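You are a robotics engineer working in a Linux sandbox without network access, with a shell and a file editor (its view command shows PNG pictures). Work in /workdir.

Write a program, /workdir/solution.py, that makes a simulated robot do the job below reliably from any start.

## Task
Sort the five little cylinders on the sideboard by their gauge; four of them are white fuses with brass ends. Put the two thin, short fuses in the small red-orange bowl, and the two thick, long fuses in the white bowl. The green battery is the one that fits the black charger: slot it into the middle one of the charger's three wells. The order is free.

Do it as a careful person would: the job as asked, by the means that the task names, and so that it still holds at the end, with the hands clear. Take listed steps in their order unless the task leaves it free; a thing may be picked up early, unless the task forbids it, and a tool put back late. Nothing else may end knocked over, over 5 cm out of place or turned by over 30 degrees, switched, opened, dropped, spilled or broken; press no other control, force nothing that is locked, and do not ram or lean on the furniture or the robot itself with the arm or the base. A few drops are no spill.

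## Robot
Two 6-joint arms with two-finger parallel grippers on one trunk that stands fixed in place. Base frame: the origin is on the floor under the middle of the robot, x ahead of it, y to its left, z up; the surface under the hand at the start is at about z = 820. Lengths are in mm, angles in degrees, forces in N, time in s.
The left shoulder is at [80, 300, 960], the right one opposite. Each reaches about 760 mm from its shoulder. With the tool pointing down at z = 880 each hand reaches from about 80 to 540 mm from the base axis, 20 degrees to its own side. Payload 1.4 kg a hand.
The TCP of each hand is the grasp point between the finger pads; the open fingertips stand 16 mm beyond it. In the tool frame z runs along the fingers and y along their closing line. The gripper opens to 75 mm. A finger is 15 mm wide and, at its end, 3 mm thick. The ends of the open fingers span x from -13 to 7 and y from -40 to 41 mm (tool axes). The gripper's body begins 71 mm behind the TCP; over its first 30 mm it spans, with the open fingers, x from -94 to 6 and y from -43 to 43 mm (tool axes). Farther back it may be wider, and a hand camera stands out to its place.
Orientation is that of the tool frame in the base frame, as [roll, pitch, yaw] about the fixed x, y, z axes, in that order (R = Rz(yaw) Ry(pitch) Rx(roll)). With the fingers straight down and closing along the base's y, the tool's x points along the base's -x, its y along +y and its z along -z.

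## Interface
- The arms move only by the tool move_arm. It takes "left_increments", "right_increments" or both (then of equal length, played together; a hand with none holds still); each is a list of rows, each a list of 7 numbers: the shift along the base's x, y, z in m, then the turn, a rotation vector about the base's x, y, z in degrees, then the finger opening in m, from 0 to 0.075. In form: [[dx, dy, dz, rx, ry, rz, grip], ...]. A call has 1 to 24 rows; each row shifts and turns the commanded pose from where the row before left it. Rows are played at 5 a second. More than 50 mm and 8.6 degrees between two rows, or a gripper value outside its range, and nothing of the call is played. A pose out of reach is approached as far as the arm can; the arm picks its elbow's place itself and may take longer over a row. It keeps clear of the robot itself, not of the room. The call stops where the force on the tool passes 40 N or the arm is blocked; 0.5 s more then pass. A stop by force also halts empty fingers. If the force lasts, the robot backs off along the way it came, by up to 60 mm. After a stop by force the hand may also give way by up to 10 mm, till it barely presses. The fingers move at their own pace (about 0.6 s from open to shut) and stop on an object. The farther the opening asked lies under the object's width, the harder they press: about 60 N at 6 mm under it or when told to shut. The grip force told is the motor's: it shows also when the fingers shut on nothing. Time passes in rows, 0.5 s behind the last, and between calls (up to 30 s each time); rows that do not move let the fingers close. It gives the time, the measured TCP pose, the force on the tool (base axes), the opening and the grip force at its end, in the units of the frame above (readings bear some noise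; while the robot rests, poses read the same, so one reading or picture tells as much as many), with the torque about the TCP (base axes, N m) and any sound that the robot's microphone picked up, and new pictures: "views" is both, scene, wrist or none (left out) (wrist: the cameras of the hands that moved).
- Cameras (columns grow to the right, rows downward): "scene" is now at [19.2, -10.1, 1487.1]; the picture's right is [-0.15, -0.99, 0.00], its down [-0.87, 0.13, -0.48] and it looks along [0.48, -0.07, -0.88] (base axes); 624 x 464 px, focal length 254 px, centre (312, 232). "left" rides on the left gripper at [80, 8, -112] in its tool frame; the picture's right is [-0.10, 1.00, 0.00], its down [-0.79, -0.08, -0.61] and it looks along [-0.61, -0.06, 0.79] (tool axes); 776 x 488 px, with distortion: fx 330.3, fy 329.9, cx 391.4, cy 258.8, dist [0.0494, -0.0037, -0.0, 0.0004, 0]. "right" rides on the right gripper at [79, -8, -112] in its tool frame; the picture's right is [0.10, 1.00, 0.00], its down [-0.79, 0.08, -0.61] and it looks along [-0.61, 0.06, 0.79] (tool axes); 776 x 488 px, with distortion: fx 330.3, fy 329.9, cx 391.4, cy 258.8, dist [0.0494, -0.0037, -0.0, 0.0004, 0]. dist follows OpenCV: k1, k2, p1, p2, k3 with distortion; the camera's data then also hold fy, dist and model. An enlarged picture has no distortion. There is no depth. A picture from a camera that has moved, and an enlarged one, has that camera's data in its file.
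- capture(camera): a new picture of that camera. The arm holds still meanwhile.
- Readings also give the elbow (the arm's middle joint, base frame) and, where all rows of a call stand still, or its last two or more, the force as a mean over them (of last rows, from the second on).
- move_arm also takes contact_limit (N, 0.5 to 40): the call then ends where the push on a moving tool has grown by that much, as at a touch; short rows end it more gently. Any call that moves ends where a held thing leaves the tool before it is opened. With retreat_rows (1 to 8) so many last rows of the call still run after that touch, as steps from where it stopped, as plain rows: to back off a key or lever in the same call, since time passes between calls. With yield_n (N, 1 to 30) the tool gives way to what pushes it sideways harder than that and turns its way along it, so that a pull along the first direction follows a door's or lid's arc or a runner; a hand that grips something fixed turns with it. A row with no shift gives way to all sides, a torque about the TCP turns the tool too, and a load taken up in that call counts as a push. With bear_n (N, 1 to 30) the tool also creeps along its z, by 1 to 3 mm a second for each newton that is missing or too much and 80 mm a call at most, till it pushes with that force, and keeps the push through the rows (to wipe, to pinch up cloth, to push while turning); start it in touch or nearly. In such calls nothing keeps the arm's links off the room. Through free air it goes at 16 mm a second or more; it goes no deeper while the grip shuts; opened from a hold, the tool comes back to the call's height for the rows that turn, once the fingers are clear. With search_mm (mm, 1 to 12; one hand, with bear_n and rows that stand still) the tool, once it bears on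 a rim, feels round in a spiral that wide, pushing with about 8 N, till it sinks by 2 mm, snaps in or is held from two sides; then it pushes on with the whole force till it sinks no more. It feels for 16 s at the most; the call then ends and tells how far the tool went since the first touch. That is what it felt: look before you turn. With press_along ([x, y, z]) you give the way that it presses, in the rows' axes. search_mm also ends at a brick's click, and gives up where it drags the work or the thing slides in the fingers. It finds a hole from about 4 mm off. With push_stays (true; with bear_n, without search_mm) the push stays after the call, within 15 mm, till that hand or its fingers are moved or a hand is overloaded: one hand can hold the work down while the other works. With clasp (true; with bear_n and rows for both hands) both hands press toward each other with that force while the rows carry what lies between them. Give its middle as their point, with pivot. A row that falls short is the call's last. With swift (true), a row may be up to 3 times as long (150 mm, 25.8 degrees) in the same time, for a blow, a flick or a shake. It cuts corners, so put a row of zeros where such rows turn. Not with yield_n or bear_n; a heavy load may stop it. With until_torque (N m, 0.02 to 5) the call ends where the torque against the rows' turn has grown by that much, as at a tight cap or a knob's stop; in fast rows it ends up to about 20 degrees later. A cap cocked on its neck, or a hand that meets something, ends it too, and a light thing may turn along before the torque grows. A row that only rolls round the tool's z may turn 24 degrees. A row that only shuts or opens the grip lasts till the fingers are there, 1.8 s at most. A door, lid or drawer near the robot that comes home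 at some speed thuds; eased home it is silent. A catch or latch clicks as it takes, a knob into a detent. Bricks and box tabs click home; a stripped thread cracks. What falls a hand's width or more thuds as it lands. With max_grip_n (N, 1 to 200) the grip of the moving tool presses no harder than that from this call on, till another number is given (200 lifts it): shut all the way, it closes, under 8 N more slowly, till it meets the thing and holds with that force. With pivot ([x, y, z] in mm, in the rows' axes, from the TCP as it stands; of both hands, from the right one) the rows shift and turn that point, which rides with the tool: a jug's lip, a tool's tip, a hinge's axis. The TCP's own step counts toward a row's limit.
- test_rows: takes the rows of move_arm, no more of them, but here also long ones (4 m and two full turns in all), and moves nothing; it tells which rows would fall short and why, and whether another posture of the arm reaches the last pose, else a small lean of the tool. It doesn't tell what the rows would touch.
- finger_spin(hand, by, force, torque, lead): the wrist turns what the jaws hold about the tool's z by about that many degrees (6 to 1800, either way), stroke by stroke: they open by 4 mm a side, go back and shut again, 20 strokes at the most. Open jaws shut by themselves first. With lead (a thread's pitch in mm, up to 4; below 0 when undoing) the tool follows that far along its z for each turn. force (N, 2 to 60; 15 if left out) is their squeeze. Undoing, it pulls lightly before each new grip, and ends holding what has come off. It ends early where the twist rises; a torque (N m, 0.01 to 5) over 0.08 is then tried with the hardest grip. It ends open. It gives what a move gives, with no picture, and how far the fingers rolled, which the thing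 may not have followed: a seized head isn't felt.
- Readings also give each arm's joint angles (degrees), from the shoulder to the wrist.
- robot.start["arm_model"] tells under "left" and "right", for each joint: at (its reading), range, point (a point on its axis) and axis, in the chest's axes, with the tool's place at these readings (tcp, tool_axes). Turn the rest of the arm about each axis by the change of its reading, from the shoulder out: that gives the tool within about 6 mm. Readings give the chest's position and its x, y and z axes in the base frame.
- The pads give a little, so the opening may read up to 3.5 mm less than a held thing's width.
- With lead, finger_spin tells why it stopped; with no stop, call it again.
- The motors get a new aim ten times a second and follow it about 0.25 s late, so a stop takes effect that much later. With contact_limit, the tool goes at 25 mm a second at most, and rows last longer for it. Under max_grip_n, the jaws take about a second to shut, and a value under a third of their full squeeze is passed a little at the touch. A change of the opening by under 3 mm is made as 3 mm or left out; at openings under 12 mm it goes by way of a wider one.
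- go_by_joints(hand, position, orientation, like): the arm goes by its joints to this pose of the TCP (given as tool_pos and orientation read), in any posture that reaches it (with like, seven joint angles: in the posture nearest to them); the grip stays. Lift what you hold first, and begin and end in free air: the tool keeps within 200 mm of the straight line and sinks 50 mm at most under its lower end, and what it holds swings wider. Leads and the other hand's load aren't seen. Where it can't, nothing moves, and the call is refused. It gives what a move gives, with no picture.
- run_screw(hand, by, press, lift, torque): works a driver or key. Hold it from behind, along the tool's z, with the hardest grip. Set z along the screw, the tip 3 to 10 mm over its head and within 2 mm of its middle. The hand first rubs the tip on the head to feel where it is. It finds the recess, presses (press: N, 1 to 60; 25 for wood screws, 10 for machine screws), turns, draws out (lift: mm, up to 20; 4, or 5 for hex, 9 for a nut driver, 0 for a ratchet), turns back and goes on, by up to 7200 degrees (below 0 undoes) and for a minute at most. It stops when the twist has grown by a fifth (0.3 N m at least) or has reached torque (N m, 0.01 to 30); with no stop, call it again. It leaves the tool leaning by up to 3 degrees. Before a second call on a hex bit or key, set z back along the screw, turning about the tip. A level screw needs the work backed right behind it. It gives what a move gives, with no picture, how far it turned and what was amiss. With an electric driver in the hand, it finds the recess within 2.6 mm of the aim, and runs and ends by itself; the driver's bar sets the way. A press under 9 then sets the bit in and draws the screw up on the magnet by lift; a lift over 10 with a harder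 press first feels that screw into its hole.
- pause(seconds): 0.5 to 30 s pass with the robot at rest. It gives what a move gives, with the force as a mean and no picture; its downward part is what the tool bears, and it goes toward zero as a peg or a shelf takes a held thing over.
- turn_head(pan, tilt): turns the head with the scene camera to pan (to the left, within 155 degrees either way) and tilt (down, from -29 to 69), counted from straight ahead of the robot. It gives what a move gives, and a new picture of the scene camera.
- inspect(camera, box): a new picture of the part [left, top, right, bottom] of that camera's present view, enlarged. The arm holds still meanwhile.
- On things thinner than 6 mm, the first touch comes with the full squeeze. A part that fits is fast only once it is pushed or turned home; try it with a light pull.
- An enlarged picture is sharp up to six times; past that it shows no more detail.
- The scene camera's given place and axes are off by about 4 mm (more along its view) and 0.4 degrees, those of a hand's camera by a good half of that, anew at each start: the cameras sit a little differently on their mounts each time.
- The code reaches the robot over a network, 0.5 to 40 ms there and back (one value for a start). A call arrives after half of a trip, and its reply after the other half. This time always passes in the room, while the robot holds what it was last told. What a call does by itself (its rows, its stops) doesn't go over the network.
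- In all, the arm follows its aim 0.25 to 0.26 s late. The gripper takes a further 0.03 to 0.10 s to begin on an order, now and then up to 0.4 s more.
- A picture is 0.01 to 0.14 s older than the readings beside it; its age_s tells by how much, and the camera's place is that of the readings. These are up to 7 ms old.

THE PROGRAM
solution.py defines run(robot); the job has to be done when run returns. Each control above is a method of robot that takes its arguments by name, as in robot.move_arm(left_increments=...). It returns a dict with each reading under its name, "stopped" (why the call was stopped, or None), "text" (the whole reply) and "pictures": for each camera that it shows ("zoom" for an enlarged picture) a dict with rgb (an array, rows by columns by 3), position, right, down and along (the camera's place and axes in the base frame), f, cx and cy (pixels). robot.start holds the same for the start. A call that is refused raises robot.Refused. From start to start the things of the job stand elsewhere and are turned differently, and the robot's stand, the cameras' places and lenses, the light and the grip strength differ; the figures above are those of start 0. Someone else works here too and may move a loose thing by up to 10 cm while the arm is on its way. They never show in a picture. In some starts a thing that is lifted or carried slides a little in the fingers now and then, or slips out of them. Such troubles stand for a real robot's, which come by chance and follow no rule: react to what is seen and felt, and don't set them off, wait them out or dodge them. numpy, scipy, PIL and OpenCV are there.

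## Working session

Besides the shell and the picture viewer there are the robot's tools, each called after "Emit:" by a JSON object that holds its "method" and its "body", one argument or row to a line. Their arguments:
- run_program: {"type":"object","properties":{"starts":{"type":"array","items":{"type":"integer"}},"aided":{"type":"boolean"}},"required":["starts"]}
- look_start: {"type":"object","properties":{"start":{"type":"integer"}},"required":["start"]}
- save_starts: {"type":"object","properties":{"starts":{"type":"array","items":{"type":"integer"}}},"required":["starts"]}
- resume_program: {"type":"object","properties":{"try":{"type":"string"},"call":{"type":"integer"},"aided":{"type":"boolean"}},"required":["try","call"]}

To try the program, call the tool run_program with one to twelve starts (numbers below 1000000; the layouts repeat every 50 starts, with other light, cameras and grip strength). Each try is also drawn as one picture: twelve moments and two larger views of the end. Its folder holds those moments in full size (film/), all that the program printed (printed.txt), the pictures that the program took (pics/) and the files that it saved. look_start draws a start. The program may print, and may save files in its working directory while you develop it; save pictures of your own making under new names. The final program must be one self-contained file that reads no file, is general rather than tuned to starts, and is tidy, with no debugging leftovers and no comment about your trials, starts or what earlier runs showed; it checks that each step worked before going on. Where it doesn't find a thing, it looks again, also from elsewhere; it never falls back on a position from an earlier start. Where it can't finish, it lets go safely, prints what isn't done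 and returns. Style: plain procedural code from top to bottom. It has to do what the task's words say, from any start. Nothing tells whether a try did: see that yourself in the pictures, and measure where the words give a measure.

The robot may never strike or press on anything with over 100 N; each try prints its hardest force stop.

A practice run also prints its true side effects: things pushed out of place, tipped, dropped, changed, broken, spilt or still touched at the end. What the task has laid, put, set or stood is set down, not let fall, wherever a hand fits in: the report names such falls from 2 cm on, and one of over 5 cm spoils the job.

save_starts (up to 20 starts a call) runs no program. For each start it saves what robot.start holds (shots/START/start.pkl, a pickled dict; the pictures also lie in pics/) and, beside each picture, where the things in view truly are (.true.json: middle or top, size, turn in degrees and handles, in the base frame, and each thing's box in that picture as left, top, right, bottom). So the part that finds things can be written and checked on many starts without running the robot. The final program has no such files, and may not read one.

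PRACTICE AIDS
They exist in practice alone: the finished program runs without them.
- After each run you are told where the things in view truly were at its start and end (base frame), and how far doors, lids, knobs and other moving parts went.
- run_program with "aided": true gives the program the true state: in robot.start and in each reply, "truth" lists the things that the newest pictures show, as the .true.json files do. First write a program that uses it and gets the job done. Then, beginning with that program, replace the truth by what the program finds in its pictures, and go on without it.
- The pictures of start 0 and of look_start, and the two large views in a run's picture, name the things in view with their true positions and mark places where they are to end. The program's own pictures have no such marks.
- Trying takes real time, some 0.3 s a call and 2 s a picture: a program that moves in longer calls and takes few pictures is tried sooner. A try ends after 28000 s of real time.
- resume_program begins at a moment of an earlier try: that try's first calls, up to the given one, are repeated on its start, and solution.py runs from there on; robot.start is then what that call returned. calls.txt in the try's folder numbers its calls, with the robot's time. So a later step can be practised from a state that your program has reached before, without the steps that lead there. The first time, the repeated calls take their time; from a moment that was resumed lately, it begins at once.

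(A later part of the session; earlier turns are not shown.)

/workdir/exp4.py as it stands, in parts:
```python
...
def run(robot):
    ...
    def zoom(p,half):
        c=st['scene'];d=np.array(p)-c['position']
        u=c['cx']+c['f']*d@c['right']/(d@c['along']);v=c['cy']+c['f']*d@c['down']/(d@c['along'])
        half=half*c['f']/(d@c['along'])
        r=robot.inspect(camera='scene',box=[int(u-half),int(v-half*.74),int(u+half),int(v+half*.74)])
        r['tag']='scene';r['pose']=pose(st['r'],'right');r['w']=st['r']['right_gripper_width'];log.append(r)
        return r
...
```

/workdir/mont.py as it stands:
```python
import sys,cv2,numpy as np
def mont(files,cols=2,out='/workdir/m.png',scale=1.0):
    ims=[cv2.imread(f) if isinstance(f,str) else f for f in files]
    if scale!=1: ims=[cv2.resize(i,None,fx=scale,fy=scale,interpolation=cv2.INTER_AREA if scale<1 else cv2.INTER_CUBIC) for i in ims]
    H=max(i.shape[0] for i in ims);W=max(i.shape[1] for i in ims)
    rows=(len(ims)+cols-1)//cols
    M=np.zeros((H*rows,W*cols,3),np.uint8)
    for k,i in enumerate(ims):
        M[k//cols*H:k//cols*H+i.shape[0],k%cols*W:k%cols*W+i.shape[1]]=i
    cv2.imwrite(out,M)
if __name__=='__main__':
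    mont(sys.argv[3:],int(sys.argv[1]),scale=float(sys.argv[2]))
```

View /workdir/m.png

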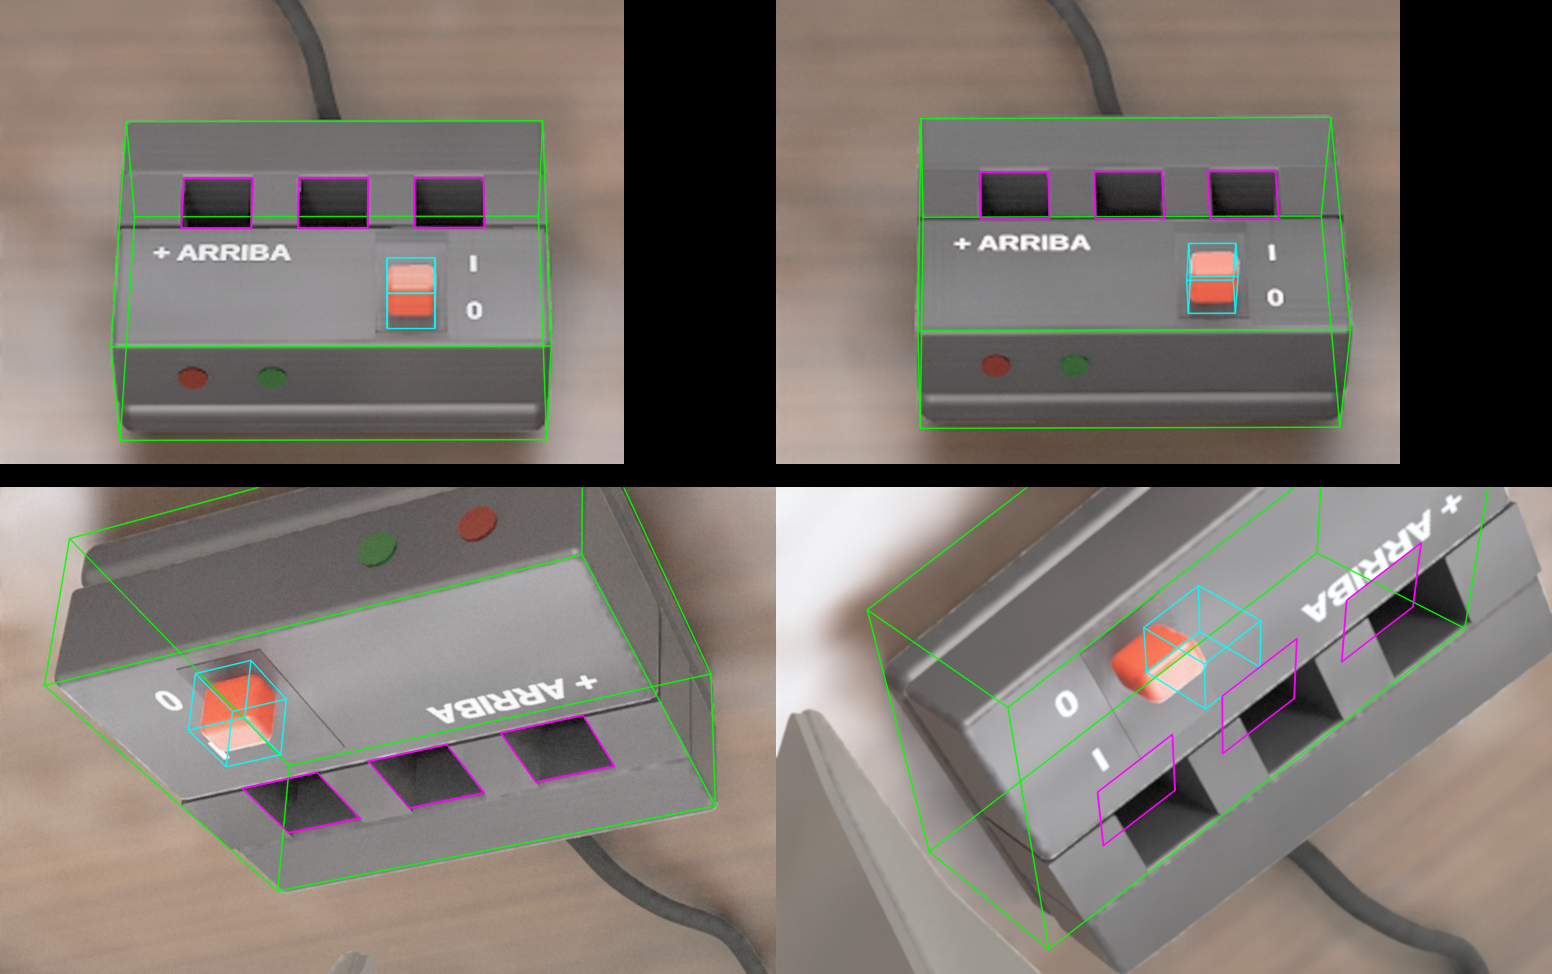

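```bash
mkdir -p /workdir/src && cd /workdir/src && cat > a_head.py <<'E'
"""Sort four fuses into two bowls and stand a battery in the middle well of a charger.

The head camera maps the sideboard. Each arm learns from its hand camera how its true pose
differs from its readings. Then one cylinder after the other is moved, with a fresh map before
each step. Lengths are in mm, angles in degrees.

A thing is a dict with its kind, its place c and its direction a:
  thin, thick, battery   c is the middle, a the axis (of the battery: toward its plus end)
  red, white (bowls)     c is the middle of the foot
  charger                c is the mouth of the middle well, a points from its front to its back
"""
import cv2
import numpy as np
from scipy.ndimage import gaussian_filter1d, map_coordinates
from scipy.optimize import least_squares, minimize
from scipy.spatial.transform import Rotation

TABLE = 820.0
UP = np.array([0.0, 0.0, 1.0])
TUBES = {'thin': (7.0, 25.0), 'thick': (10.3, 38.0), 'battery': (7.0, 25.0)}  # radius, half length
CAPS = {'thin': 11.3, 'thick': 17.0}
BOWLS = {'red': (50.0, 43.0), 'white': (66.0, 65.0)}  # radius, height
GOAL = {'thin': 'red', 'thick': 'white', 'battery': 'charger'}
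WANTED = {'thin': 2, 'thick': 2, 'battery': 1}
CHARGER_TOP = TABLE + 36
CHARGER_BOX = np.array([[-50.0, -55, -36], [30, 55, 0]])  # from the middle well's mouth
SWITCH_BOX = np.array([[-43.0, -26, 2], [-33, -14, 12]])
WELL_HALF, WELL_PITCH, WELL_DEPTH = 9.0, 30.0, 24.0

SIDE = {'left': -1, 'right': 1}
OTHER = {'left': 'right', 'right': 'left'}
DOWN = np.diag([-1.0, 1.0, -1.0])
UPPER_ARM, FOREARM, FOREARM_OFFSET, WRIST = 264.0, 245.0, 60.0, 74.0
TOOL = np.array([44.07, 0.0, 166.25])
JOINT_LOW = np.array([-140.0, -34, 26, -85, 8, -114])
JOINT_HIGH = np.array([140.0, 110, 140, 85, 172, 114])


# ---------------------------------------------------------------- geometry

def unit(v):
    v = np.asarray(v, float)
    return v / np.maximum(np.linalg.norm(v, axis=-1, keepdims=True), 1e-9)


def spin(vector):
    """The rotation matrices of rotation vectors."""
    return Rotation.from_rotvec(np.array(vector, float), degrees=True).as_matrix()


def spin_of(R):
    return Rotation.from_matrix(R).as_rotvec(degrees=True)


def about(axis, angle):
    """The rotations about the base axis 0, 1 or 2."""
    return spin(np.multiply.outer(angle, np.eye(3)[axis]))


def heading(angle):
    angle = np.radians(angle)
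    return np.stack([np.cos(angle), np.sin(angle), 0 * angle], -1)


def bearing(v):
    return np.degrees(np.arctan2(v[..., 1], v[..., 0]))


def grid(*values):
    return [g.ravel().astype(float) for g in np.meshgrid(*values, indexing='ij')]


def soften(r, scale):
    """Residuals in which outliers count for little."""
    return np.sign(r) * scale * np.sqrt(np.log1p((r / scale) ** 2))


def thing(kind, c, a=UP):
    return {'kind': kind, 'c': np.array(c, float), 'a': unit(a)}


def shoulder(hand):
    return np.array([60.0, -300.0 * SIDE[hand], 960.0])


def tool_frame(azimuth, tilt, roll=0.0):
    """Fingers down, tilted outward along the azimuth, rolled about themselves."""
    return about(2, azimuth) @ about(1, -tilt) @ DOWN @ about(2, roll)


def forward(hand, q):
    s = SIDE[hand]
    R = about(2, s * q[0])
    p = shoulder(hand) + R @ [20, 0, 0]
    for angle, link in zip(q[1:4], ([0, 0, UPPER_ARM], [-FOREARM_OFFSET, 0, FOREARM], [0, 0, WRIST])):
        R = R @ about(1, angle)
        p = p + R @ link
    R = R @ about(1, -180) @ about(0, -s * (q[4] - 90)) @ about(2, -s * q[5]) @ DOWN
    return p + R @ TOOL, R


def inverse(hand, p, R):
    """The joint angles for one or many poses; out of reach the elbow comes out straight."""
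    s = SIDE[hand]
    w = p - R @ TOOL - shoulder(hand)
    azimuth = bearing(w)
    M = about(2, -azimuth) @ R @ DOWN
    total = np.arctan2(M[..., 0, 2], M[..., 2, 2]) + np.pi
    r = np.hypot(w[..., 0], w[..., 1]) - 20 - WRIST * np.sin(total)
    z = w[..., 2] - WRIST * np.cos(total)
    fore = np.hypot(FOREARM, FOREARM_OFFSET)
    bend = np.arccos(np.clip((r * r + z * z - UPPER_ARM ** 2 - fore ** 2) / (2 * UPPER_ARM * fore), -1, 1))
    lift = np.arctan2(r, z) - np.arctan2(fore * np.sin(bend), UPPER_ARM + fore * np.cos(bend))
    elbow = bend + np.arctan2(FOREARM_OFFSET, FOREARM)
    swing = np.pi / 2 + s * np.arcsin(np.clip(M[..., 1, 2], -1, 1))
    roll = -s * np.arctan2(M[..., 1, 0], M[..., 1, 1])
    return np.degrees(np.stack([s * np.radians(azimuth), lift, elbow, total - lift - elbow, swing, roll], -1))

E
cat > b_vision.py <<'E'

# ---------------------------------------------------------------- pictures

def view_of(picture):
    """A picture without distortion, with its camera's pose and a mask of what can be trusted."""
    rgb, f = picture['rgb'], picture['f']
    clear = np.full(rgb.shape[:2], 255, np.uint8)
    if 'dist' in picture:
        plain = np.array([[f, 0, picture['cx']], [0, f, picture['cy']], [0, 0, 1]])
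        lens = plain.copy()
        lens[1, 1] = picture['fy']
        rgb, clear = (cv2.undistort(m, lens, np.array(picture['dist'], float), None, plain) for m in (rgb, clear))
    clear = cv2.erode(clear // 255, np.ones((7, 7), np.uint8), borderValue=0)
    u, _, v = np.linalg.svd(np.column_stack([picture['right'], picture['down'], picture['along']]))
    return {'rgb': rgb, 'clear': clear, 'tints': {}, 'p': np.array(picture['position'], float), 'R': u @ v,
            'f': f, 'centre': np.array([picture['cx'], picture['cy']]) - 0.5}


def project(view, P):
    d = (P - view['p']) @ view['R']
    return view['centre'] + view['f'] * d[..., :2] / np.maximum(d[..., 2:], 1)


def on_plane(view, pixels, z):
    flat = (pixels - view['centre']) / view['f']
    d = np.concatenate([flat, np.ones(flat.shape[:-1] + (1,))], -1) @ view['R'].T
    return view['p'] + d * (z - view['p'][2]) / np.minimum(d[..., 2:], -1e-3)


def sample(image, pixels, order=1, mode='nearest'):
    return map_coordinates(image, [pixels[..., 1], pixels[..., 0]], order=order, mode=mode)


def visible(view, P):
    return sample(view['clear'], project(view, P), 0, 'constant') > 0


def hide(view, P):
    """Take the convex body with the corners P out of what the view is trusted for."""
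    hull = cv2.convexHull(np.clip(project(view, P), -5000, 5000).astype(np.int32))
    cv2.fillConvexPoly(view['clear'], hull, 0)
    cv2.polylines(view['clear'], [hull], True, 0, int(view['f'] / 35))


def tint(view, name):
    """A map of how much each pixel has of a colour; a clear edge is a step of about one."""
    if name not in view['tints']:
        r, g, b = cv2.split(cv2.GaussianBlur(view['rgb'].astype(np.float32), (0, 0), 0.8))
        top = np.maximum(np.maximum(r, g), b) + 40
        if name == 'brass':
            m = np.clip(10 * (np.minimum(g, r) - b - 0.33 * np.maximum(r - b, 0)) / top - 0.3, 0, 1)
        elif name == 'green':
            m = np.clip((g - r) / top / 0.3, 0, 1) * (g > b - 5)
        elif name == 'red':
            m = np.clip(((r - g) / top - 0.22) / 0.3, 0, 1)
        elif name == 'light':
            m = 1.5 * np.log(np.minimum(np.minimum(r, g), b) + 60)
        elif name == 'dark':
            m = -2 * np.log(top)
        else:
            m = 4 * (b - r) / top - 0.6 * np.log(top)
        view['tints'][name] = m.astype(np.float32)
    return view['tints'][name]


def tube_outline(eye, t, start, end, ends, count):
    """The outline of a stretch of a cylinder: its points, their tangents and their outward normals.

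    Of the two ends, 'face' counts the end face in, 'band' only the mantle, None leaves the end out.
    """
    c, a, radius = t['c'], t['a'], TUBES[t['kind']][0]
    toward = eye - c - a * ((eye - c) @ a)
    grazing = np.arccos(min(radius / max(np.linalg.norm(toward), 1), 0.99))
    toward = unit(toward)
    across = np.cross(a, toward)
    along = np.linspace(start, end, count + 2)[1:-1, None]
    P, T, N = [], [], []
    for angle in (grazing, -grazing):
        out = np.cos(angle) * toward + np.sin(angle) * across
        P.append(c + a * along + radius * out)
        T.append(np.tile(a, (count, 1)))
        N.append(np.tile(out, (count, 1)))
    for place, axial, how in ((start, -a, ends[0]), (end, a, ends[1])):
        if how:
            far_rim = how == 'face' and (eye - c - a * place) @ axial > 0
            angle = np.linspace(-0.9, 0.9, 6)[:, None] + np.pi * far_rim
            out = np.cos(angle) * toward + np.sin(angle) * across
            P.append(c + a * place + radius * out)
            T.append(np.cos(angle) * across - np.sin(angle) * toward)
            N.append(unit(axial + out * far_rim))
    return np.vstack(P), np.vstack(T), np.vstack(N)


def square_outline(low, high, count):
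    """The outline of the top face of a box, in the box's axes."""
    middle, half = (low + high) / 2, (high - low) / 2
    middle[2] = high[2]
    N = np.repeat(heading(np.arange(0.0, 360, 90)), count, 0)
    T = np.cross(UP, N)
    along = np.tile(np.linspace(-0.7, 0.7, count), 4)[:, None]
    return middle + half * (N + along * T), T, N


def charger_axes(charger):
    return np.column_stack([charger['a'], np.cross(UP, charger['a']), UP])


def outline(eye, t):
    """The parts of a thing's outline as seen from eye: (tint inside, points, tangents, normals)."""
    kind = t['kind']
    if kind in CAPS:
        half = TUBES[kind][1]
        body = half - CAPS[kind]
        return [('brass', *tube_outline(eye, t, -half, -body, ('face', 'band'), 5)),
                ('brass', *tube_outline(eye, t, body, half, ('band', 'face'), 5)),
                ('light', *tube_outline(eye, t, -body, body, (None, None), 6))]
    if kind == 'battery':
        sunk = t['a'][2] > 0.9 and t.get('in_well')
        start = CHARGER_TOP + 3 - t['c'][2] if sunk else -25
        return [('green', *tube_outline(eye, t, start, 24, (None if sunk else 'band', 'band'), 16))]
    if kind in BOWLS:
        radius, height = BOWLS[kind]
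        N = heading(bearing(t['c'] - eye) + np.arange(-180.0, 180, 5))
        P = t['c'] + height * UP + radius * N
        if kind == 'red':
            wall = unit(height * 0.68 * N - radius * 0.19 * UP)
            seen_from_inside = np.sum((eye - P) * wall, 1) < 0
            P, N = P[seen_from_inside], N[seen_from_inside]
        thirds = np.array_split(np.arange(len(P)), 3)
        return [('red' if kind == 'red' else 'light', P[i], np.cross(UP, N[i]), N[i]) for i in thirds]
    axes = charger_axes(t)
    corner = np.array([WELL_HALF, WELL_HALF, 0])
    squares = [('dark', *square_outline(y - corner, y + corner, 4))
               for y in np.outer([-WELL_PITCH, 0, WELL_PITCH], [0, 1, 0])]
    P, T, N = square_outline(*CHARGER_BOX, 10)
    away = np.sum(((eye - t['c']) @ axes - P) * N, 1) < 0
    squares.append(('slate', P[away], T[away], N[away]))
    return [(name, t['c'] + P @ axes.T, T @ axes.T, N @ axes.T) for name, P, T, N in squares]


def likeness(view, t, shifts=np.zeros((1, 3)), margin=2.0):
    """How well the picture shows the thing's outline, from 0 to 1, for each shift of the thing."""
    logs = []
    for name, P, _, N in outline(view['p'], t):
        P = P + shifts[:, None]
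        image = tint(view, name)
        step = sample(image, project(view, P - margin * N)) - sample(image, project(view, P + margin * N))
        seen = visible(view, P)
        mean = np.sum(np.clip(step / 0.6, -0.5, 1) * seen, 1) / np.maximum(seen.sum(1), 0.5 * seen.shape[1])
        logs.append(np.log(np.maximum(mean, 0.2 if name == 'light' and t['kind'] in CAPS else 0.02)))
    return np.exp(np.mean(logs, 0))


def edges(view, t, reach):
    """The picture's edges within reach (mm) of the thing's outline: points, pixels, pixel normals."""
    found = []
    reach = max(2.0, np.ceil(reach * view['f'] / np.linalg.norm(t['c'] - view['p'])))
    offsets = np.arange(-reach - 3, reach + 3.1, 0.5)
    for name, P, T, N in outline(view['p'], t):
        pixel = project(view, P)
        tangent = unit(project(view, P + 0.1 * T) - pixel)
        normal = tangent[:, ::-1] * [1, -1]
        normal *= np.sign(np.sum(normal * (project(view, P + 0.1 * N) - pixel), 1))[:, None]
        line = pixel[:, None] + normal[:, None] * offsets[:, None]
        profile = sum(sample(tint(view, name), line + k * tangent[:, None]) for k in (-1, 0, 1)) / 3
        fall = -8 * gaussian_filter1d(profile, 2, axis=1, order=1)
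        peak = (fall >= np.roll(fall, 1, 1)) & (fall >= np.roll(fall, -1, 1))
        merit = (fall * peak * np.exp(-0.5 * (offsets / reach) ** 2))[:, 6:-6]
        i, k = np.arange(len(P)), np.argmax(merit, 1) + 6
        before, top, after = fall[i, k - 1], fall[i, k], fall[i, k + 1]
        offset = offsets[k] + 0.25 * (before - after) / np.minimum(before - 2 * top + after, -1e-9)
        good = (merit.max(1) > 0.15) & visible(view, P)
        found.append((P[good], (pixel + normal * offset[:, None])[good], normal[good]))
    return [np.vstack(column) for column in zip(*found)]


def misfit(view, P, pixels, normals):
    return soften(np.sum((project(view, P) - pixels) * normals, 1), 1.0)


def refine(views, t, freedom, reaches=(3, 1.5, 1), axes=np.eye(3)):
    """Fit a thing to the pictures' edges; freedom is its leeway in shift and turn along the axes."""
    def motion(x):
        return axes @ (x * freedom)[:3], spin(axes @ (x * freedom)[3:])

    def residuals(x):
        shift, turn = motion(x)
        return np.concatenate([x] + [0.5 * misfit(view, t['c'] + shift + P @ turn.T, pixels, normals)
                                     for view, P, pixels, normals in matches])

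    x = np.zeros(6)
    shift, turn = motion(x)
    for reach in reaches:
        matches = []
        for view in views:
            P, pixels, normals = edges(view, dict(t, c=t['c'] + shift, a=turn @ t['a']), reach)
            matches.append((view, (P - t['c'] - shift) @ turn, pixels, normals))
        x = least_squares(residuals, x, ftol=1e-4).x
        shift, turn = motion(x)
    t = dict(t, c=t['c'] + shift, a=turn @ t['a'])
    return dict(t, score=max(likeness(view, t, margin=1.5)[0] for view in views))


def level_shifts(span, step):
    steps = np.arange(-span, span + 0.01, step)
    return np.column_stack(grid(steps, steps, [0]))


def search(view, t, shifts, turns=(0,)):
    """The best of the given shifts and level turns of a thing."""
    best = dict(t, score=-1)
    for turn in turns:
        turned = dict(t, a=about(2, turn) @ t['a'])
        scores = likeness(view, turned, shifts)
        if scores.max() > best['score']:
            best = dict(turned, c=t['c'] + shifts[np.argmax(scores)], score=scores.max())
    return best


def patches(view, mask, z, smallest, largest, step):
    """For each patch of a mask with a fitting area (mm2), places all over it on the plane z."""
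    count, labels, stats, middles = cv2.connectedComponentsWithStats(mask.astype(np.uint8) & view['clear'])
    for i in range(1, count):
        middle = on_plane(view, middles[i], z)
        area = stats[i, cv2.CC_STAT_AREA] * (np.linalg.norm(middle - view['p']) / view['f']) ** 2
        if smallest < area < largest and 250 < middle[0] < 850 and abs(middle[1]) < 650:
            places = on_plane(view, np.argwhere(labels == i)[:, ::-1].astype(float), z)
            places[:, :2] = np.round(places[:, :2] / step) * step
            yield np.unique(places.round(1), axis=0)


def candidates(view, t, places, anchor, turns):
    """For each level turn, the best pose of the thing that has its point anchor at one of the places."""
    middle = places.mean(0)
    for turn in turns:
        R = about(2, turn)
        yield search(view, dict(t, c=middle - R @ anchor, a=R @ t['a']), places - middle)


def axis_points(t, count=9):
    radius, half = TUBES[t['kind']]
    return t['c'] + np.linspace(radius - half, half - radius, count)[:, None] * t['a']


def overlap(one, other):
    if one['kind'] not in TUBES or other['kind'] not in TUBES:
        return one['kind'] == other['kind']
    gap = np.linalg.norm((axis_points(one)[:, None] - axis_points(other))[..., :2], axis=-1).min()
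    return gap < 0.7 * (TUBES[one['kind']][0] + TUBES[other['kind']][0])


def confirm(view, guesses, freedom, least):
    """Refine the better guesses and keep those that stand the test."""
    found = []
    for guess in sorted(guesses, key=lambda t: -t['score'])[:60]:
        if guess['score'] > 0.6 * least and not any(overlap(guess, t) for t in found):
            t = refine([view], guess, freedom, (4, 2, 1))
            if t['score'] > least:
                found.append(t)
    return found


def find_fuses(view, floor=TABLE, freedom=(10, 10, 0.1, 0.1, 0.1, 20), least=0.55):
    guesses = []
    for kind, cap in CAPS.items():
        radius, half = TUBES[kind]
        mask = cv2.GaussianBlur(tint(view, 'brass'), (0, 0), 1.5) > 0.4
        for places in patches(view, mask, floor + radius, 0.4 * radius * cap, 9 * radius * cap, 2.5):
            guesses += candidates(view, thing(kind, UP, [1, 0, 0]), places, [half - cap / 2, 0, 0], range(0, 360, 10))
    return confirm(view, guesses, freedom, least)


def find_battery(view):
    mask = cv2.GaussianBlur(tint(view, 'green'), (0, 0), 1.5) > 0.4
    found = []
    for height, axis, turns in ((25, UP, [0]), (7, [1, 0, 0], range(0, 180, 10))):
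        guesses = []
        for places in patches(view, mask, TABLE + height, 80, 1500, 2):
            guesses += candidates(view, thing('battery', UP, axis), places, np.zeros(3), turns)
        found += confirm(view, guesses, (10, 10, 0.1, 0.1, 0.1, 20), 0.55)
    return found


def find_bowls(view):
    light = tint(view, 'light')
    masks = {'red': cv2.GaussianBlur(tint(view, 'red'), (0, 0), 0.02 * view['f']) > 0.3,
             'white': cv2.GaussianBlur(light, (0, 0), 3) > np.percentile(light, 99) - 0.8}
    guesses = []
    for kind, (_, height) in BOWLS.items():
        for places in patches(view, masks[kind], TABLE + height, 2500, 1e6, 3):
            guesses += candidates(view, thing(kind, UP), places, height * UP, [0])
    return confirm(view, guesses, (10, 10, 0.1, 0.1, 0.1, 0.1), 0.45)


def find_charger(view):
    switch = SWITCH_BOX.mean(0)
    guesses = []
    for places in patches(view, tint(view, 'red') > 0.5, CHARGER_TOP + switch[2], 60, 400, 2):
        guesses += candidates(view, thing('charger', UP, [1, 0, 0]), places, switch, range(0, 360, 5))
    return confirm(view, guesses, (10, 10, 0.1, 0.1, 0.1, 10), 0.5)

E
cd /workdir && cat > tv.py <<'E'
import pickle,time,sys
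exec(open('src/a_head.py').read()+open('src/b_vision.py').read())
np.set_printoptions(precision=1,suppress=True,linewidth=200)
for s in (0,1,8,11):
    log=pickle.load(open(f'runs/005_start{s}/log.pkl','rb'))
    T=[r for r in log if r['tag']=='head'][0]['truth']
    TT=[(t['name'],np.array(t.get('centre',t.get('top')),float),t.get('yaw')) for t in T]
    print('start',s)
    for r in [r for r in log if r['tag']=='scene'][:2]:
        v=view_of(r['pictures']['zoom'])
        for f in (find_fuses,find_battery,find_bowls,find_charger):
            t0=time.time();F=f(v);dt=time.time()-t0
            for t in F:
                n,c,y=min(TT,key=lambda x:np.linalg.norm((x[1]-t['c'])[:2]))
                print('  ',t['kind'],t['c'],'%.2f'%t['score'],n[:12],(t['c']-c)[:2],'yaw %.1f'%((bearing(t['a'])-(y or 0))%180-90),'%.1fs'%dt)
E
python3 tv.py
```

```text
start 0
   thick [492.4 101.4 830.3] 0.70 60 A cartrid [ 0.4 -4.6] yaw 0.0 0.5s
   white [472.2 257.8 820. ] 0.82 soup bowl [-0.8 -5.2] yaw 8.6 0.3s
   charger [648.8  15.3 856. ] 0.95 charger well [-1.2 -4.7] yaw 0.1 0.2s
   thin [ 431.  -143.1  827. ] 0.88 30 A cartrid [ 1.  -5.1] yaw 0.5 0.7s
   thin [478.9 -70.1 827. ] 0.86 30 A cartrid [ 0.9 -5.1] yaw 0.7 0.7s
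   thick [ 515.9 -176.3  830.3] 0.77 60 A cartrid [ 0.9 -5.3] yaw -0.7 0.7s
   battery [534.6 -99.6 845. ] 0.77 rechargeable [-0.4 -4.6] yaw 4.9 0.0s
   battery [ 543.9 -101.5  827. ] 0.66 rechargeable [ 8.9 -6.5] yaw 19.2 0.0s
   red [ 449.4 -300.5  820. ] 0.51 salsa bowl [-1.6 -4.5] yaw 38.8 0.3s
   charger [648.8  15.4 856. ] 0.93 charger well [-1.2 -4.6] yaw 0.1 0.1s
start 1
   thin [472.   81.8 827. ] 0.93 30 A cartrid [ 3.  -9.2] yaw -0.5 0.5s
   thick [610.5 108.5 830.3] 0.88 60 A cartrid [ 2.5 -9.5] yaw -0.1 0.5s
   battery [584.5 -74.5 845. ] 0.73 rechargeable [ 4.5 -8.5] yaw 2.8 0.0s
   battery [590.5 -75.4 827. ] 0.70 rechargeable [10.5 -9.4] yaw -86.3 0.0s
   white [549.5 245.2 820. ] 0.88 soup bowl [  0.5 -10.8] yaw -71.6 0.2s
   charger [700.6 -38.6 856. ] 0.95 charger well [ 0.6 -8.6] yaw 0.7 0.3s
   thin [523.2 -65.  827. ] 0.81 30 A cartrid [ 3.2 -8. ] yaw 0.4 0.8s
   thick [ 635.8 -147.2  830.3] 0.93 60 A cartrid [ 3.8 -8.2] yaw -0.1 0.8s
   battery [580.8 -73.9 845. ] 0.74 rechargeable [ 0.8 -7.9] yaw -57.5 0.1s
   battery [591.  -75.2 827. ] 0.65 rechargeable [11.  -9.2] yaw -88.7 0.1s
   red [ 548.1 -338.5  820. ] 0.69 salsa bowl [ 1.1 -6.5] yaw 65.0 0.2s
   charger [700.6 -38.4 856. ] 0.95 charger well [ 0.6 -8.4] yaw 0.5 0.1s
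start 8
   thick [543.4  47.4 830.3] 0.98 60 A cartrid [7.4 2.4] yaw 0.4 0.5s
   thin [458.4  35.2 827. ] 0.70 30 A cartrid [6.4 2.2] yaw 0.8 0.5s
   battery [497.3 -20.  845. ] 0.74 rechargeable [4.3 2. ] yaw 47.1 0.0s
   battery [510.  -20.6 827. ] 0.56 rechargeable [17.   1.4] yaw 10.6 0.0s
   white [493.8 251.9 820. ] 0.89 soup bowl [4.8 2.9] yaw -9.2 0.2s
   charger [657.5 -27.5 856. ] 0.96 charger well [7.5 2.5] yaw 0.2 0.2s
   thick [ 636.5 -140.3  830.3] 0.96 60 A cartrid [9.5 1.7] yaw 0.1 0.9s
   thin [ 487.4 -115.8  827. ] 0.83 30 A cartrid [7.4 1.2] yaw 0.1 0.9s
   thin [458.3  35.3 827. ] 0.68 30 A cartrid [6.3 2.3] yaw 0.8 0.9s
   battery [497.2 -20.  845. ] 0.75 rechargeable [4.2 2. ] yaw -86.7 0.1s
   battery [510.1 -20.6 827. ] 0.56 rechargeable [17.1  1.4] yaw 10.7 0.1s
   red [ 506.9 -267.5  820. ] 0.69 salsa bowl [4.9 1.5] yaw -4.0 0.3s
   charger [657.5 -27.7 856. ] 0.94 charger well [7.5 2.3] yaw 0.3 0.1s
start 11
   thin [453.3 -48.  827. ] 0.77 30 A cartrid [-3.7  5. ] yaw 0.2 0.9s
   thick [507.8  31.1 830.3] 0.90 60 A cartrid [-4.2  5.1] yaw 0.7 0.9s
   thick [531.4 -55.3 830.3] 0.86 60 A cartrid [-3.6  4.7] yaw 1.0 0.9s
   thin [447.2  50.9 827. ] 0.71 30 A cartrid [-4.8  4.9] yaw 0.7 0.9s
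   battery [433.1   6.6 845. ] 0.75 rechargeable [-3.9  4.6] yaw 1.6 0.1s
   white [475.4 236.8 820. ] 0.90 soup bowl [-6.6  4.8] yaw -60.6 0.2s
   charger [644.3  26.2 856. ] 0.95 charger well [-5.7  6.2] yaw 0.5 0.3s
   thick [531.1 -55.1 830.3] 0.81 60 A cartrid [-3.9  4.9] yaw 0.2 0.7s
   thin [453.2 -48.  827. ] 0.74 30 A cartrid [-3.8  5. ] yaw 0.2 0.7s
   battery [432.5   6.5 845. ] 0.73 rechargeable [-4.5  4.5] yaw 18.9 0.1s
   red [ 470.5 -215.2  820. ] 0.62 salsa bowl [-5.5  5.8] yaw 29.3 0.3s
   charger [644.1  26.3 856. ] 0.84 charger well [-5.9  6.3] yaw 0.4 0.1s
```

```bash
cd /workdir && cat > dv.py <<'E'
import pickle,time,sys,glob,json
def load(*parts): return ''.join(open(f).read() for f in sorted(glob.glob('/workdir/src/[%s]_*.py'%''.join(parts))))
exec(load('abcdef'))
from mont import mont
np.set_printoptions(precision=1,suppress=True,linewidth=200)
def draw(v,things,k=3,crop=None,pad=1.3,reach=1.5,chan=None,size=400):
    im=v['rgb'][...,::-1].copy()
    if chan:
        m=tint(v,chan);im=cv2.cvtColor(((m-m.min())/np.ptp(m)*255).astype(np.uint8),cv2.COLOR_GRAY2BGR)
    im[v['clear']==0]=im[v['clear']==0]//2+np.array([60,0,0],np.uint8)
    if crop is not None:
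        P=np.vstack([o[1] for o in outline(v['p'],crop)]);q=project(v,P);c=(q.min(0)+q.max(0))/2;h=np.ptp(q,axis=0).max()/2*pad
        k=size/2/h;o=c-h;W=H=size
    else: o=np.zeros(2);H,W=int(im.shape[0]*k),int(im.shape[1]*k)
    im=cv2.warpAffine(im,np.array([[k,0,-k*o[0]],[0,k,-k*o[1]]]),(W,H),flags=cv2.INTER_CUBIC)
    for t in things:
        for n,P,T,N in outline(v['p'],t):
            for q in project(v,P):
                if np.abs(q).max()<3000: cv2.circle(im,tuple(int(x) for x in np.round((q-o)*k)),1,(255,0,255),-1)
        if reach:
          for q in edges(v,t,reach)[1]: cv2.circle(im,tuple(int(x) for x in np.round((q-o)*k)),1,(0,255,0),-1)
    return im
E
cat > q.py <<'E'
from dv import *
ims=[];ims2=[]
for s in (0,1):
    log=pickle.load(open(f'runs/005_start{s}/log.pkl','rb'))
    V=[view_of(r['pictures']['zoom']) for r in log if r['tag']=='scene'][:2]
    v=V[1]
    for t in find_bowls(v)[:1]+find_battery(v)[:1]+find_fuses(v)[-1:]:
        ims.append(draw(v,[t],crop=t,size=250));ims.append(draw(v,[t],crop=t,size=250,chan=outline(v['p'],t)[0][0],reach=0))
    for r in [r for r in log if r['tag']=='cal'][:1]: pass
mont(ims,6)
E
python3 q.py
```

```text
(no output)
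```

View /workdir/m.png

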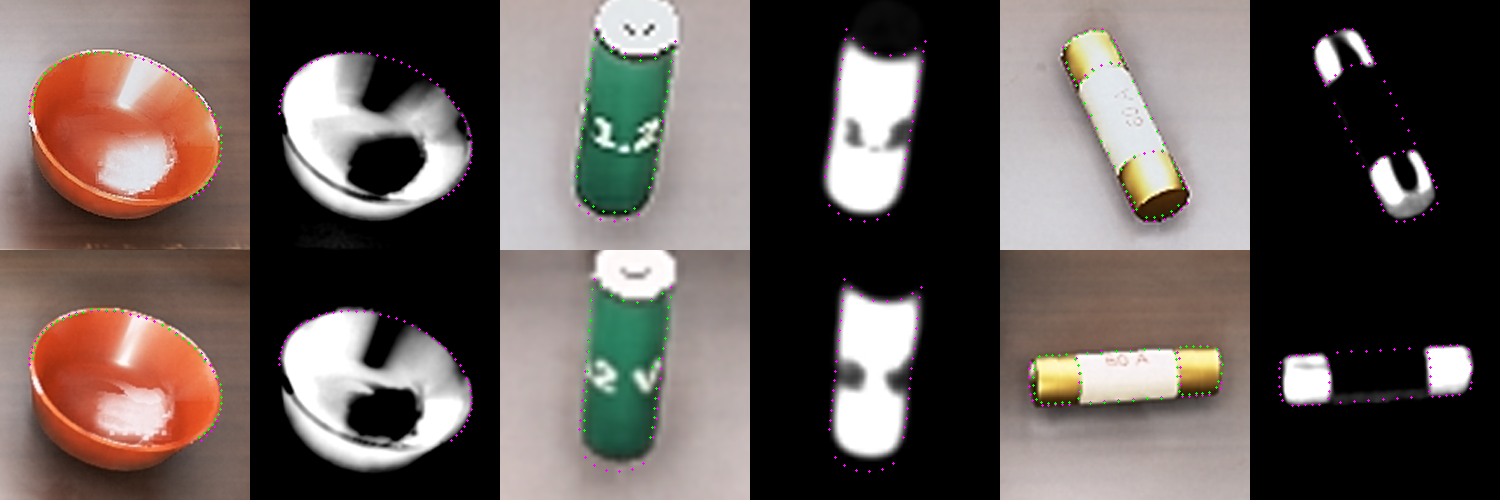

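```bash
cd /workdir/src && python3 - <<'E'
s=open('b_vision.py').read()
s=s.replace("m = np.clip(((r - g) / top - 0.22) / 0.3, 0, 1)","m = np.clip((r - g - 0.17 * top) / 45, 0, 1)")
old=s[s.index("        radius, height = BOWLS[kind]\n        N = heading"):s.index("    axes = charger_axes(t)\n")]
new='''        radius, height = BOWLS[kind]
        N = heading(bearing(t['c'] - eye) + np.arange(-180.0, 180, 5))
        P = t['c'] + height * UP + radius * N
        if kind == 'red':
            knee = t['c'] + KNEE[1] * height * UP + KNEE[0] * radius * N
            wall = np.cross(np.cross(UP, N), P - knee)
            P = np.where(np.sum((eye - P) * wall, 1, keepdims=True) > 0, knee, P)
        thirds = np.array_split(np.arange(len(P)), 3)
        return [('red' if kind == 'red' else 'light', P[i], np.cross(UP, N[i]), N[i]) for i in thirds]
'''
s=s.replace(old,new)
s=s.replace("""else -25
        return [('green', *tube_outline(eye, t, start, 24,""","""else SLEEVE[0]
        return [('green', *tube_outline(eye, t, start, SLEEVE[1],""")
s=s.replace("""def likeness(view, t, shifts=np.zeros((1, 3)), margin=2.0):
    \"\"\"How well the picture shows the thing's outline, from 0 to 1, for each shift of the thing.\"\"\"
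""","""def likeness(view, t, shifts=np.zeros((1, 3))):
    \"\"\"How well the picture shows the thing's outline, from 0 to 1, for each shift of the thing.\"\"\"
    margin = 3.0 if t['kind'] in BOWLS else 2.0
""").replace(", margin=1.5)",")")
open('b_vision.py','w').write(s)
s=open('a_head.py').read()
s=s.replace("BOWLS = {","SLEEVE = (-23.5, 22.5)  # the battery's green stretch\nBOWLS = {").replace("GOAL = {","KNEE = (0.81, 0.32)  # where a bowl's dish meets its wall, as parts of radius and height\nGOAL = {")
s=s.replace("JOINT_LOW = np.array([-140.0, -34, 26, -85, 8, -114])\nJOINT_HIGH = np.array([140.0, 110, 140, 85, 172, 114])",
"""JOINT_LOW = np.array([-140.0, -34, 20, -86, 8, -116])
JOINT_HIGH = np.array([140.0, 110, 140, 86, 172, 116])
# An arm's errors: six joint offsets, the shift of its base, the shift and turn of its camera.
ERROR_SPREAD = np.array([2.5] * 6 + [9.0] * 3 + [1.3] * 3 + [0.2] * 3)
# A finger's side view in the tool's x and z.
FINGER = np.array([[7.0, -71], [7, 16], [1, 16], [-13, 0], [-50, -38], [-94, -62], [-94, -71]])""")
open('a_head.py','w').write(s)
E
cat > c_arm.py <<'E'

# ---------------------------------------------------------------- the arms' true poses

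def reading(reply, hand):
    R = Rotation.from_euler('xyz', reply[hand + '_orientation'], degrees=True).as_matrix()
    return np.array(reply[hand + '_tool_pos'], float), R, np.delete(np.array(reply[hand + '_joint angles'], float), 2)


def true_pose(hand, error, read):
    p, R, q = read
    (p0, R0), (p1, R1) = forward(hand, q), forward(hand, q + error[:6])
    return p + p1 - p0 + error[6:9], R1 @ R0.T @ R


def camera_pose(hand, error, read, mount):
    p, R = true_pose(hand, error, read)
    return {'p': p + R @ (mount[0] + error[9:12]), 'R': R @ spin(error[12:]) @ mount[1]}


def finger_points(opening, side, profile=FINGER):
    """Points on the inner and the outer face of a finger, in the tool's axes."""
    x, z = profile.T
    thickness = np.interp(z, [-63, 0, 16], [30, 7, 3])
    return np.vstack([np.column_stack([x, side * (opening / 2 + 0 * z + y), z]) for y in (0, thickness)])


def hand_view(picture, reply, hand, error):
    """The view of a hand's camera at its true pose, with the fingers masked."""
    view = view_of(picture)
    read = reading(reply, hand)
    view.update(read=read, mount=(read[1].T @ (view['p'] - read[0]), read[1].T @ view['R']), whole=view['clear'].copy())
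    for side in (-1, 1):
        hide(view, read[0] + finger_points(reply[hand + '_gripper_width'], side) @ read[1].T)
    view.update(camera_pose(hand, error, read, view['mount']))
    return view


def nudged(view, x, pivot):
    turn = spin(x[3:])
    return dict(view, p=pivot + turn @ (view['p'] - pivot) + x[:3], R=turn @ view['R'])


def aim_roughly(view, things, pivot):
    """Turn and shift a view until the coloured spots of the map fall on those of its picture."""
    spots = {}
    for t in things:
        if t['kind'] in CAPS:
            cap = (TUBES[t['kind']][1] - CAPS[t['kind']] / 2) * t['a']
            spots.setdefault('brass', []).extend([t['c'] + cap, t['c'] - cap])
        elif t['kind'] == 'battery':
            spots['green'] = [t['c']]
        elif t['kind'] == 'charger':
            spots['red'] = [t['c'] + charger_axes(t) @ SWITCH_BOX.mean(0)]

    def cost(x):
        moved = nudged(view, x, pivot)
        hits = sum(sample(maps[name], project(moved, np.array(spots[name])), 1, 'constant').sum() for name in spots)
        return 1e-4 * x[:3] @ x[:3] + 1e-4 * x[3:] @ x[3:] - hits

    turns = np.arange(-7.5, 8, 2.5)
    starts = np.column_stack(grid([0], [0], [0], turns, turns, turns))
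    for blur, keep in ((14, 4), (7, 1)):
        maps = {name: cv2.GaussianBlur(tint(view, name), (0, 0), blur)
                - cv2.GaussianBlur(tint(view, name), (0, 0), 2.5 * blur) for name in spots}
        starts = [minimize(cost, x, method='Powell', options={'xtol': 0.05, 'ftol': 1e-3}).x
                  for x in sorted(starts, key=cost)[:keep]]
    return nudged(view, starts[0], pivot)


def aim_finely(view, things, pivot, spread, reaches):
    """Turn and shift a view until the things' outlines lie on its edges; gives it with those edges."""
    things = [t for t in things if (t['c'] - view['p']) @ view['R'][:, 2] > 60]
    x, match = np.zeros(6), None
    for reach in reaches if things else ():
        moved = nudged(view, x * spread, pivot)
        match = [np.vstack(column) for column in zip(*[edges(moved, t, reach) for t in things])]
        x = least_squares(lambda y: np.r_[y, 0.5 * misfit(nudged(view, y * spread, pivot), *match)], x, ftol=1e-4).x
    return nudged(view, x * spread, pivot), match


def sighting(view, things):
    """The edges by which a hand's view is tied to the map, or None where it shows too little."""
    pivot = view['read'][0]
    view, _ = aim_finely(aim_roughly(view, things, pivot), things, pivot, np.repeat([5.0, 2.0], 3), (6, 4, 2))
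    seen = [t for t in things if likeness(view, t)[0] > 0.5]
    if len(seen) < 2:
        return None
    view, match = aim_finely(view, seen, pivot, np.repeat([5.0, 2.0], 3), (2, 1))
    return {key: view[key] for key in ('read', 'mount', 'f', 'centre')}, match


def fit_error(hand, error, sightings):
    """The arm's errors that best explain all its sightings, and each sighting's misfit in pixels."""
    def misfits(x):
        return [misfit(dict(view, **camera_pose(hand, x * ERROR_SPREAD, view['read'], view['mount'])), *match)
                for view, match in sightings]

    x = least_squares(lambda y: np.r_[y, 0.15 * np.concatenate(misfits(y))], error / ERROR_SPREAD, ftol=1e-5).x
    return x * ERROR_SPREAD, [np.median(np.abs(m)) for m in misfits(x)]

E
cd /workdir && cat > q.py <<'E'
from dv import *
out={}
for s in (0,1,8,11):
    log=pickle.load(open(f'runs/005_start{s}/log.pkl','rb'))
    things=[]
    for r in [r for r in log if r['tag']=='scene'][:2]:
        v=view_of(r['pictures']['zoom'])
        things+=find_fuses(v)+find_battery(v)+find_bowls(v)+find_charger(v)
    M=[]
    for t in sorted(things,key=lambda t:-t['score']):
        if not any(overlap(t,u) for u in M): M.append(t)
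    print(s,[(t['kind'],round(t['score'],2)) for t in M])
    for h in ('right','left'):
        err=np.zeros(15);S=[];V=[];t0=time.time()
        for r in [r for r in log if r['tag']=='cal' and r['hand']==h]:
            v=hand_view(r['pictures'][h],r,h,err);g=sighting(v,M)
            if g is None: print('none');continue
            S.append(g);V.append(v);err,m=fit_error(h,err,S)
        print(h,err,np.round(m,2).tolist(),[len(g[1][0]) for g in S],round(time.time()-t0,1))
        out[s,h]=(M,err,[dict(v,tints={},**camera_pose(h,err,v['read'],v['mount'])) for v in V])
pickle.dump(out,open('cal2.pkl','wb'))
E
python3 q.py
```

```text
0 [('charger', np.float64(0.97)), ('thin', np.float64(0.91)), ('battery', np.float64(0.89)), ('thin', np.float64(0.85)), ('red', np.float64(0.84)), ('white', np.float64(0.82)), ('thick', np.float64(0.81)), ('thick', np.float64(0.72))]
right [-0.8 -0.2  1.1  2.4 -1.9  1.9 14.  -8.3  2.7  0.3 -0.5 -0.3 -0.1 -0.1  0. ] [1.28, 0.96, 0.59, 0.54, 0.79, 0.78, 0.66, 0.86, 0.77, 1.0, 1.15] [290, 351, 293, 261, 183, 174, 163, 252, 248, 144, 241] 5.5
left [ 0.5  0.1  0.4 -0.1 -0.  -2.3  2.7 -5.1  3.8 -0.  -0.5 -0.1 -0.  -0.   0. ] [0.96, 0.38, 0.58, 0.82, 0.5, 0.37, 0.75, 0.82, 0.66, 0.6, 1.06] [249, 182, 147, 186, 274, 134, 258, 273, 237, 335, 196] 4.9
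1 [('charger', np.float64(0.98)), ('thick', np.float64(0.97)), ('red', np.float64(0.95)), ('thin', np.float64(0.93)), ('white', np.float64(0.91)), ('thick', np.float64(0.9)), ('battery', np.float64(0.89)), ('thin', np.float64(0.85))]
right [ 0.1  0.2  0.4  1.9  0.8 -1.2 12.1 -5.9  3.4 -0.1 -1.2 -0.2  0.  -0.1  0.1] [1.23, 1.07, 0.32, 0.49, 0.55, 0.49, 0.81, 0.76, 0.85, 0.54, 0.9] [187, 190, 204, 205, 219, 206, 250, 356, 255, 280, 191] 4.9
left [  0.2  -0.    0.7  -2.    0.7  -1.5  -1.2 -10.2   2.6   1.3  -0.5  -0.1   0.1   0.    0. ] [0.96, 0.71, 0.78, 0.87, 0.51, 0.46, 0.44, 0.68, 0.48, 0.57, 0.5] [290, 290, 190, 208, 251, 214, 240, 238, 198, 284, 147] 4.8
8 [('thick', np.float64(0.99)), ('thick', np.float64(0.98)), ('charger', np.float64(0.98)), ('red', np.float64(0.91)), ('white', np.float64(0.91)), ('battery', np.float64(0.86)), ('thin', np.float64(0.84)), ('thin', np.float64(0.73))]
right [ 1.1 -0.4  0.7 -1.9  0.7 -0.5  4.5 -3.1  0.8 -1.5 -0.8  1.   0.1 -0.1  0. ] [0.64, 0.68, 0.86, 0.48, 0.7, 0.57, 0.6, 0.66, 0.75, 0.63, 0.64] [281, 278, 252, 149, 261, 180, 292, 361, 360, 207, 200] 4.5
left [ 0.2 -0.3  0.8  0.6  2.3  2.   8.2 -2.9  4.1  2.3 -0.5 -0.   0.1  0.3  0. ] [1.04, 0.39, 0.46, 0.53, 0.47, 0.61, 0.46, 0.6, 0.65, 0.48, 0.71] [238, 203, 262, 166, 282, 260, 367, 268, 256, 286, 251] 4.6
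11 [('charger', np.float64(0.97)), ('thick', np.float64(0.92)), ('white', np.float64(0.91)), ('red', np.float64(0.89)), ('thick', np.float64(0.88)), ('battery', np.float64(0.87)), ('thin', np.float64(0.8)), ('thin', np.float64(0.73))]
right [ 1.6 -0.3  1.3  0.4  1.9  0.9  4.8 -1.8  5.4  2.5 -0.5 -1.3 -0.   0.1  0. ] [0.99, 0.91, 0.54, 0.58, 0.57, 0.57, 0.55, 0.47, 0.97, 0.81, 0.63] [333, 284, 293, 316, 313, 232, 254, 397, 191, 218, 140] 4.6
left [  0.2  -0.6  -0.   -1.6   2.    2.2 -16.2   2.2   0.2   2.1   0.8  -1.   -0.1   0.1  -0.1] [0.81, 0.7, 0.45, 0.48, 0.46, 0.5, 0.56, 0.69, 0.79, 0.68, 0.84] [291, 254, 359, 260, 331, 246, 424, 362, 279, 194, 151] 4.6
```

```bash
cd /workdir && cat > q.py <<'E'
from dv import *
D=pickle.load(open('cal2.pkl','rb'))
st={};ims=[]
for (s,h),(M,err,V) in D.items():
    for i,v in enumerate(V):
        for t in M:
            if likeness(v,t)[0]<0.5: continue
            u=refine([v],t,(3,3,.1,.1,.1,2),(2,1.5))
            P,px,n=edges(v,u,1.5);d=np.linalg.norm(P-v['p'],axis=1)
            r=np.sum((px-project(v,P))*n,1)*d/v['f']
            st.setdefault((t['kind'],'shift'),[]).append(np.linalg.norm(u['c']-t['c']))
            if t['kind'] in TUBES:
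                al=(P-u['c'])@u['a']
                for a_,r_ in zip(al,r):
                    k=t['kind'];half=TUBES[k][1]
                    if k=='battery': key='bot' if abs(a_-SLEEVE[0])<.01 else 'top' if abs(a_-SLEEVE[1])<.01 else 'side'
                    else:
                        b=half-CAPS[k];a_=abs(a_);key='end' if abs(a_-half)<.01 else 'inner' if abs(a_-b)<.01 else 'body' if a_<b else 'capside'
                    st.setdefault((k,key),[]).append(r_)
            elif t['kind'] in BOWLS:
                for p,r_ in zip(P,r): st.setdefault((t['kind'],'rim' if p[2]>855 else 'knee'),[]).append(r_)
            else:
                for p,r_ in zip((P-u['c'])@charger_axes(u),r): st.setdefault(('ch','far' if abs(p[0]-9)<.01 else 'near' if abs(p[0]+9)<.01 else 'out' if abs(p[1])>54 or p[0]>29 or p[0]<-49 else 'side'),[]).append(r_)
        if s==0 and h=='right' and i in (0,3,7,10): ims.append(draw(v,M,k=1))
for k in sorted(st): print(k,len(st[k]),np.round(np.percentile(st[k],[25,50,75]),2).tolist())
mont(ims,2)
E
python3 q.py
```

```text
('battery', 'bot') 477 [-0.49, -0.32, -0.11]
('battery', 'shift') 82 [0.47, 0.84, 1.32]
('battery', 'side') 2354 [-0.43, -0.2, 0.0]
('battery', 'top') 393 [-1.12, -0.68, -0.35]
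('ch', 'far') 414 [-0.84, -0.57, -0.27]
('ch', 'near') 422 [-0.86, -0.53, -0.15]
('ch', 'out') 717 [-0.72, -0.34, -0.01]
('ch', 'side') 831 [-0.71, -0.43, -0.13]
('charger', 'shift') 37 [0.78, 1.04, 1.88]
('red', 'knee') 558 [-0.47, 0.35, 0.94]
('red', 'rim') 631 [-0.04, 0.56, 1.25]
('red', 'shift') 23 [0.81, 1.03, 1.6]
('thick', 'body') 1386 [-0.44, -0.18, 0.05]
('thick', 'capside') 2280 [-0.56, -0.22, 0.15]
('thick', 'end') 1220 [-0.92, -0.19, 0.39]
('thick', 'inner') 1337 [0.05, 0.61, 1.33]
('thick', 'shift') 128 [0.74, 1.16, 1.54]
('thin', 'body') 1685 [-0.31, -0.06, 0.18]
('thin', 'capside') 2815 [-0.37, -0.05, 0.28]
('thin', 'end') 1498 [-0.72, -0.06, 0.48]
('thin', 'inner') 1722 [-0.06, 0.31, 0.69]
('thin', 'shift') 147 [0.47, 0.85, 1.38]
('white', 'rim') 453 [-0.13, 0.18, 0.62]
('white', 'shift') 10 [0.9, 1.35, 1.92]
```

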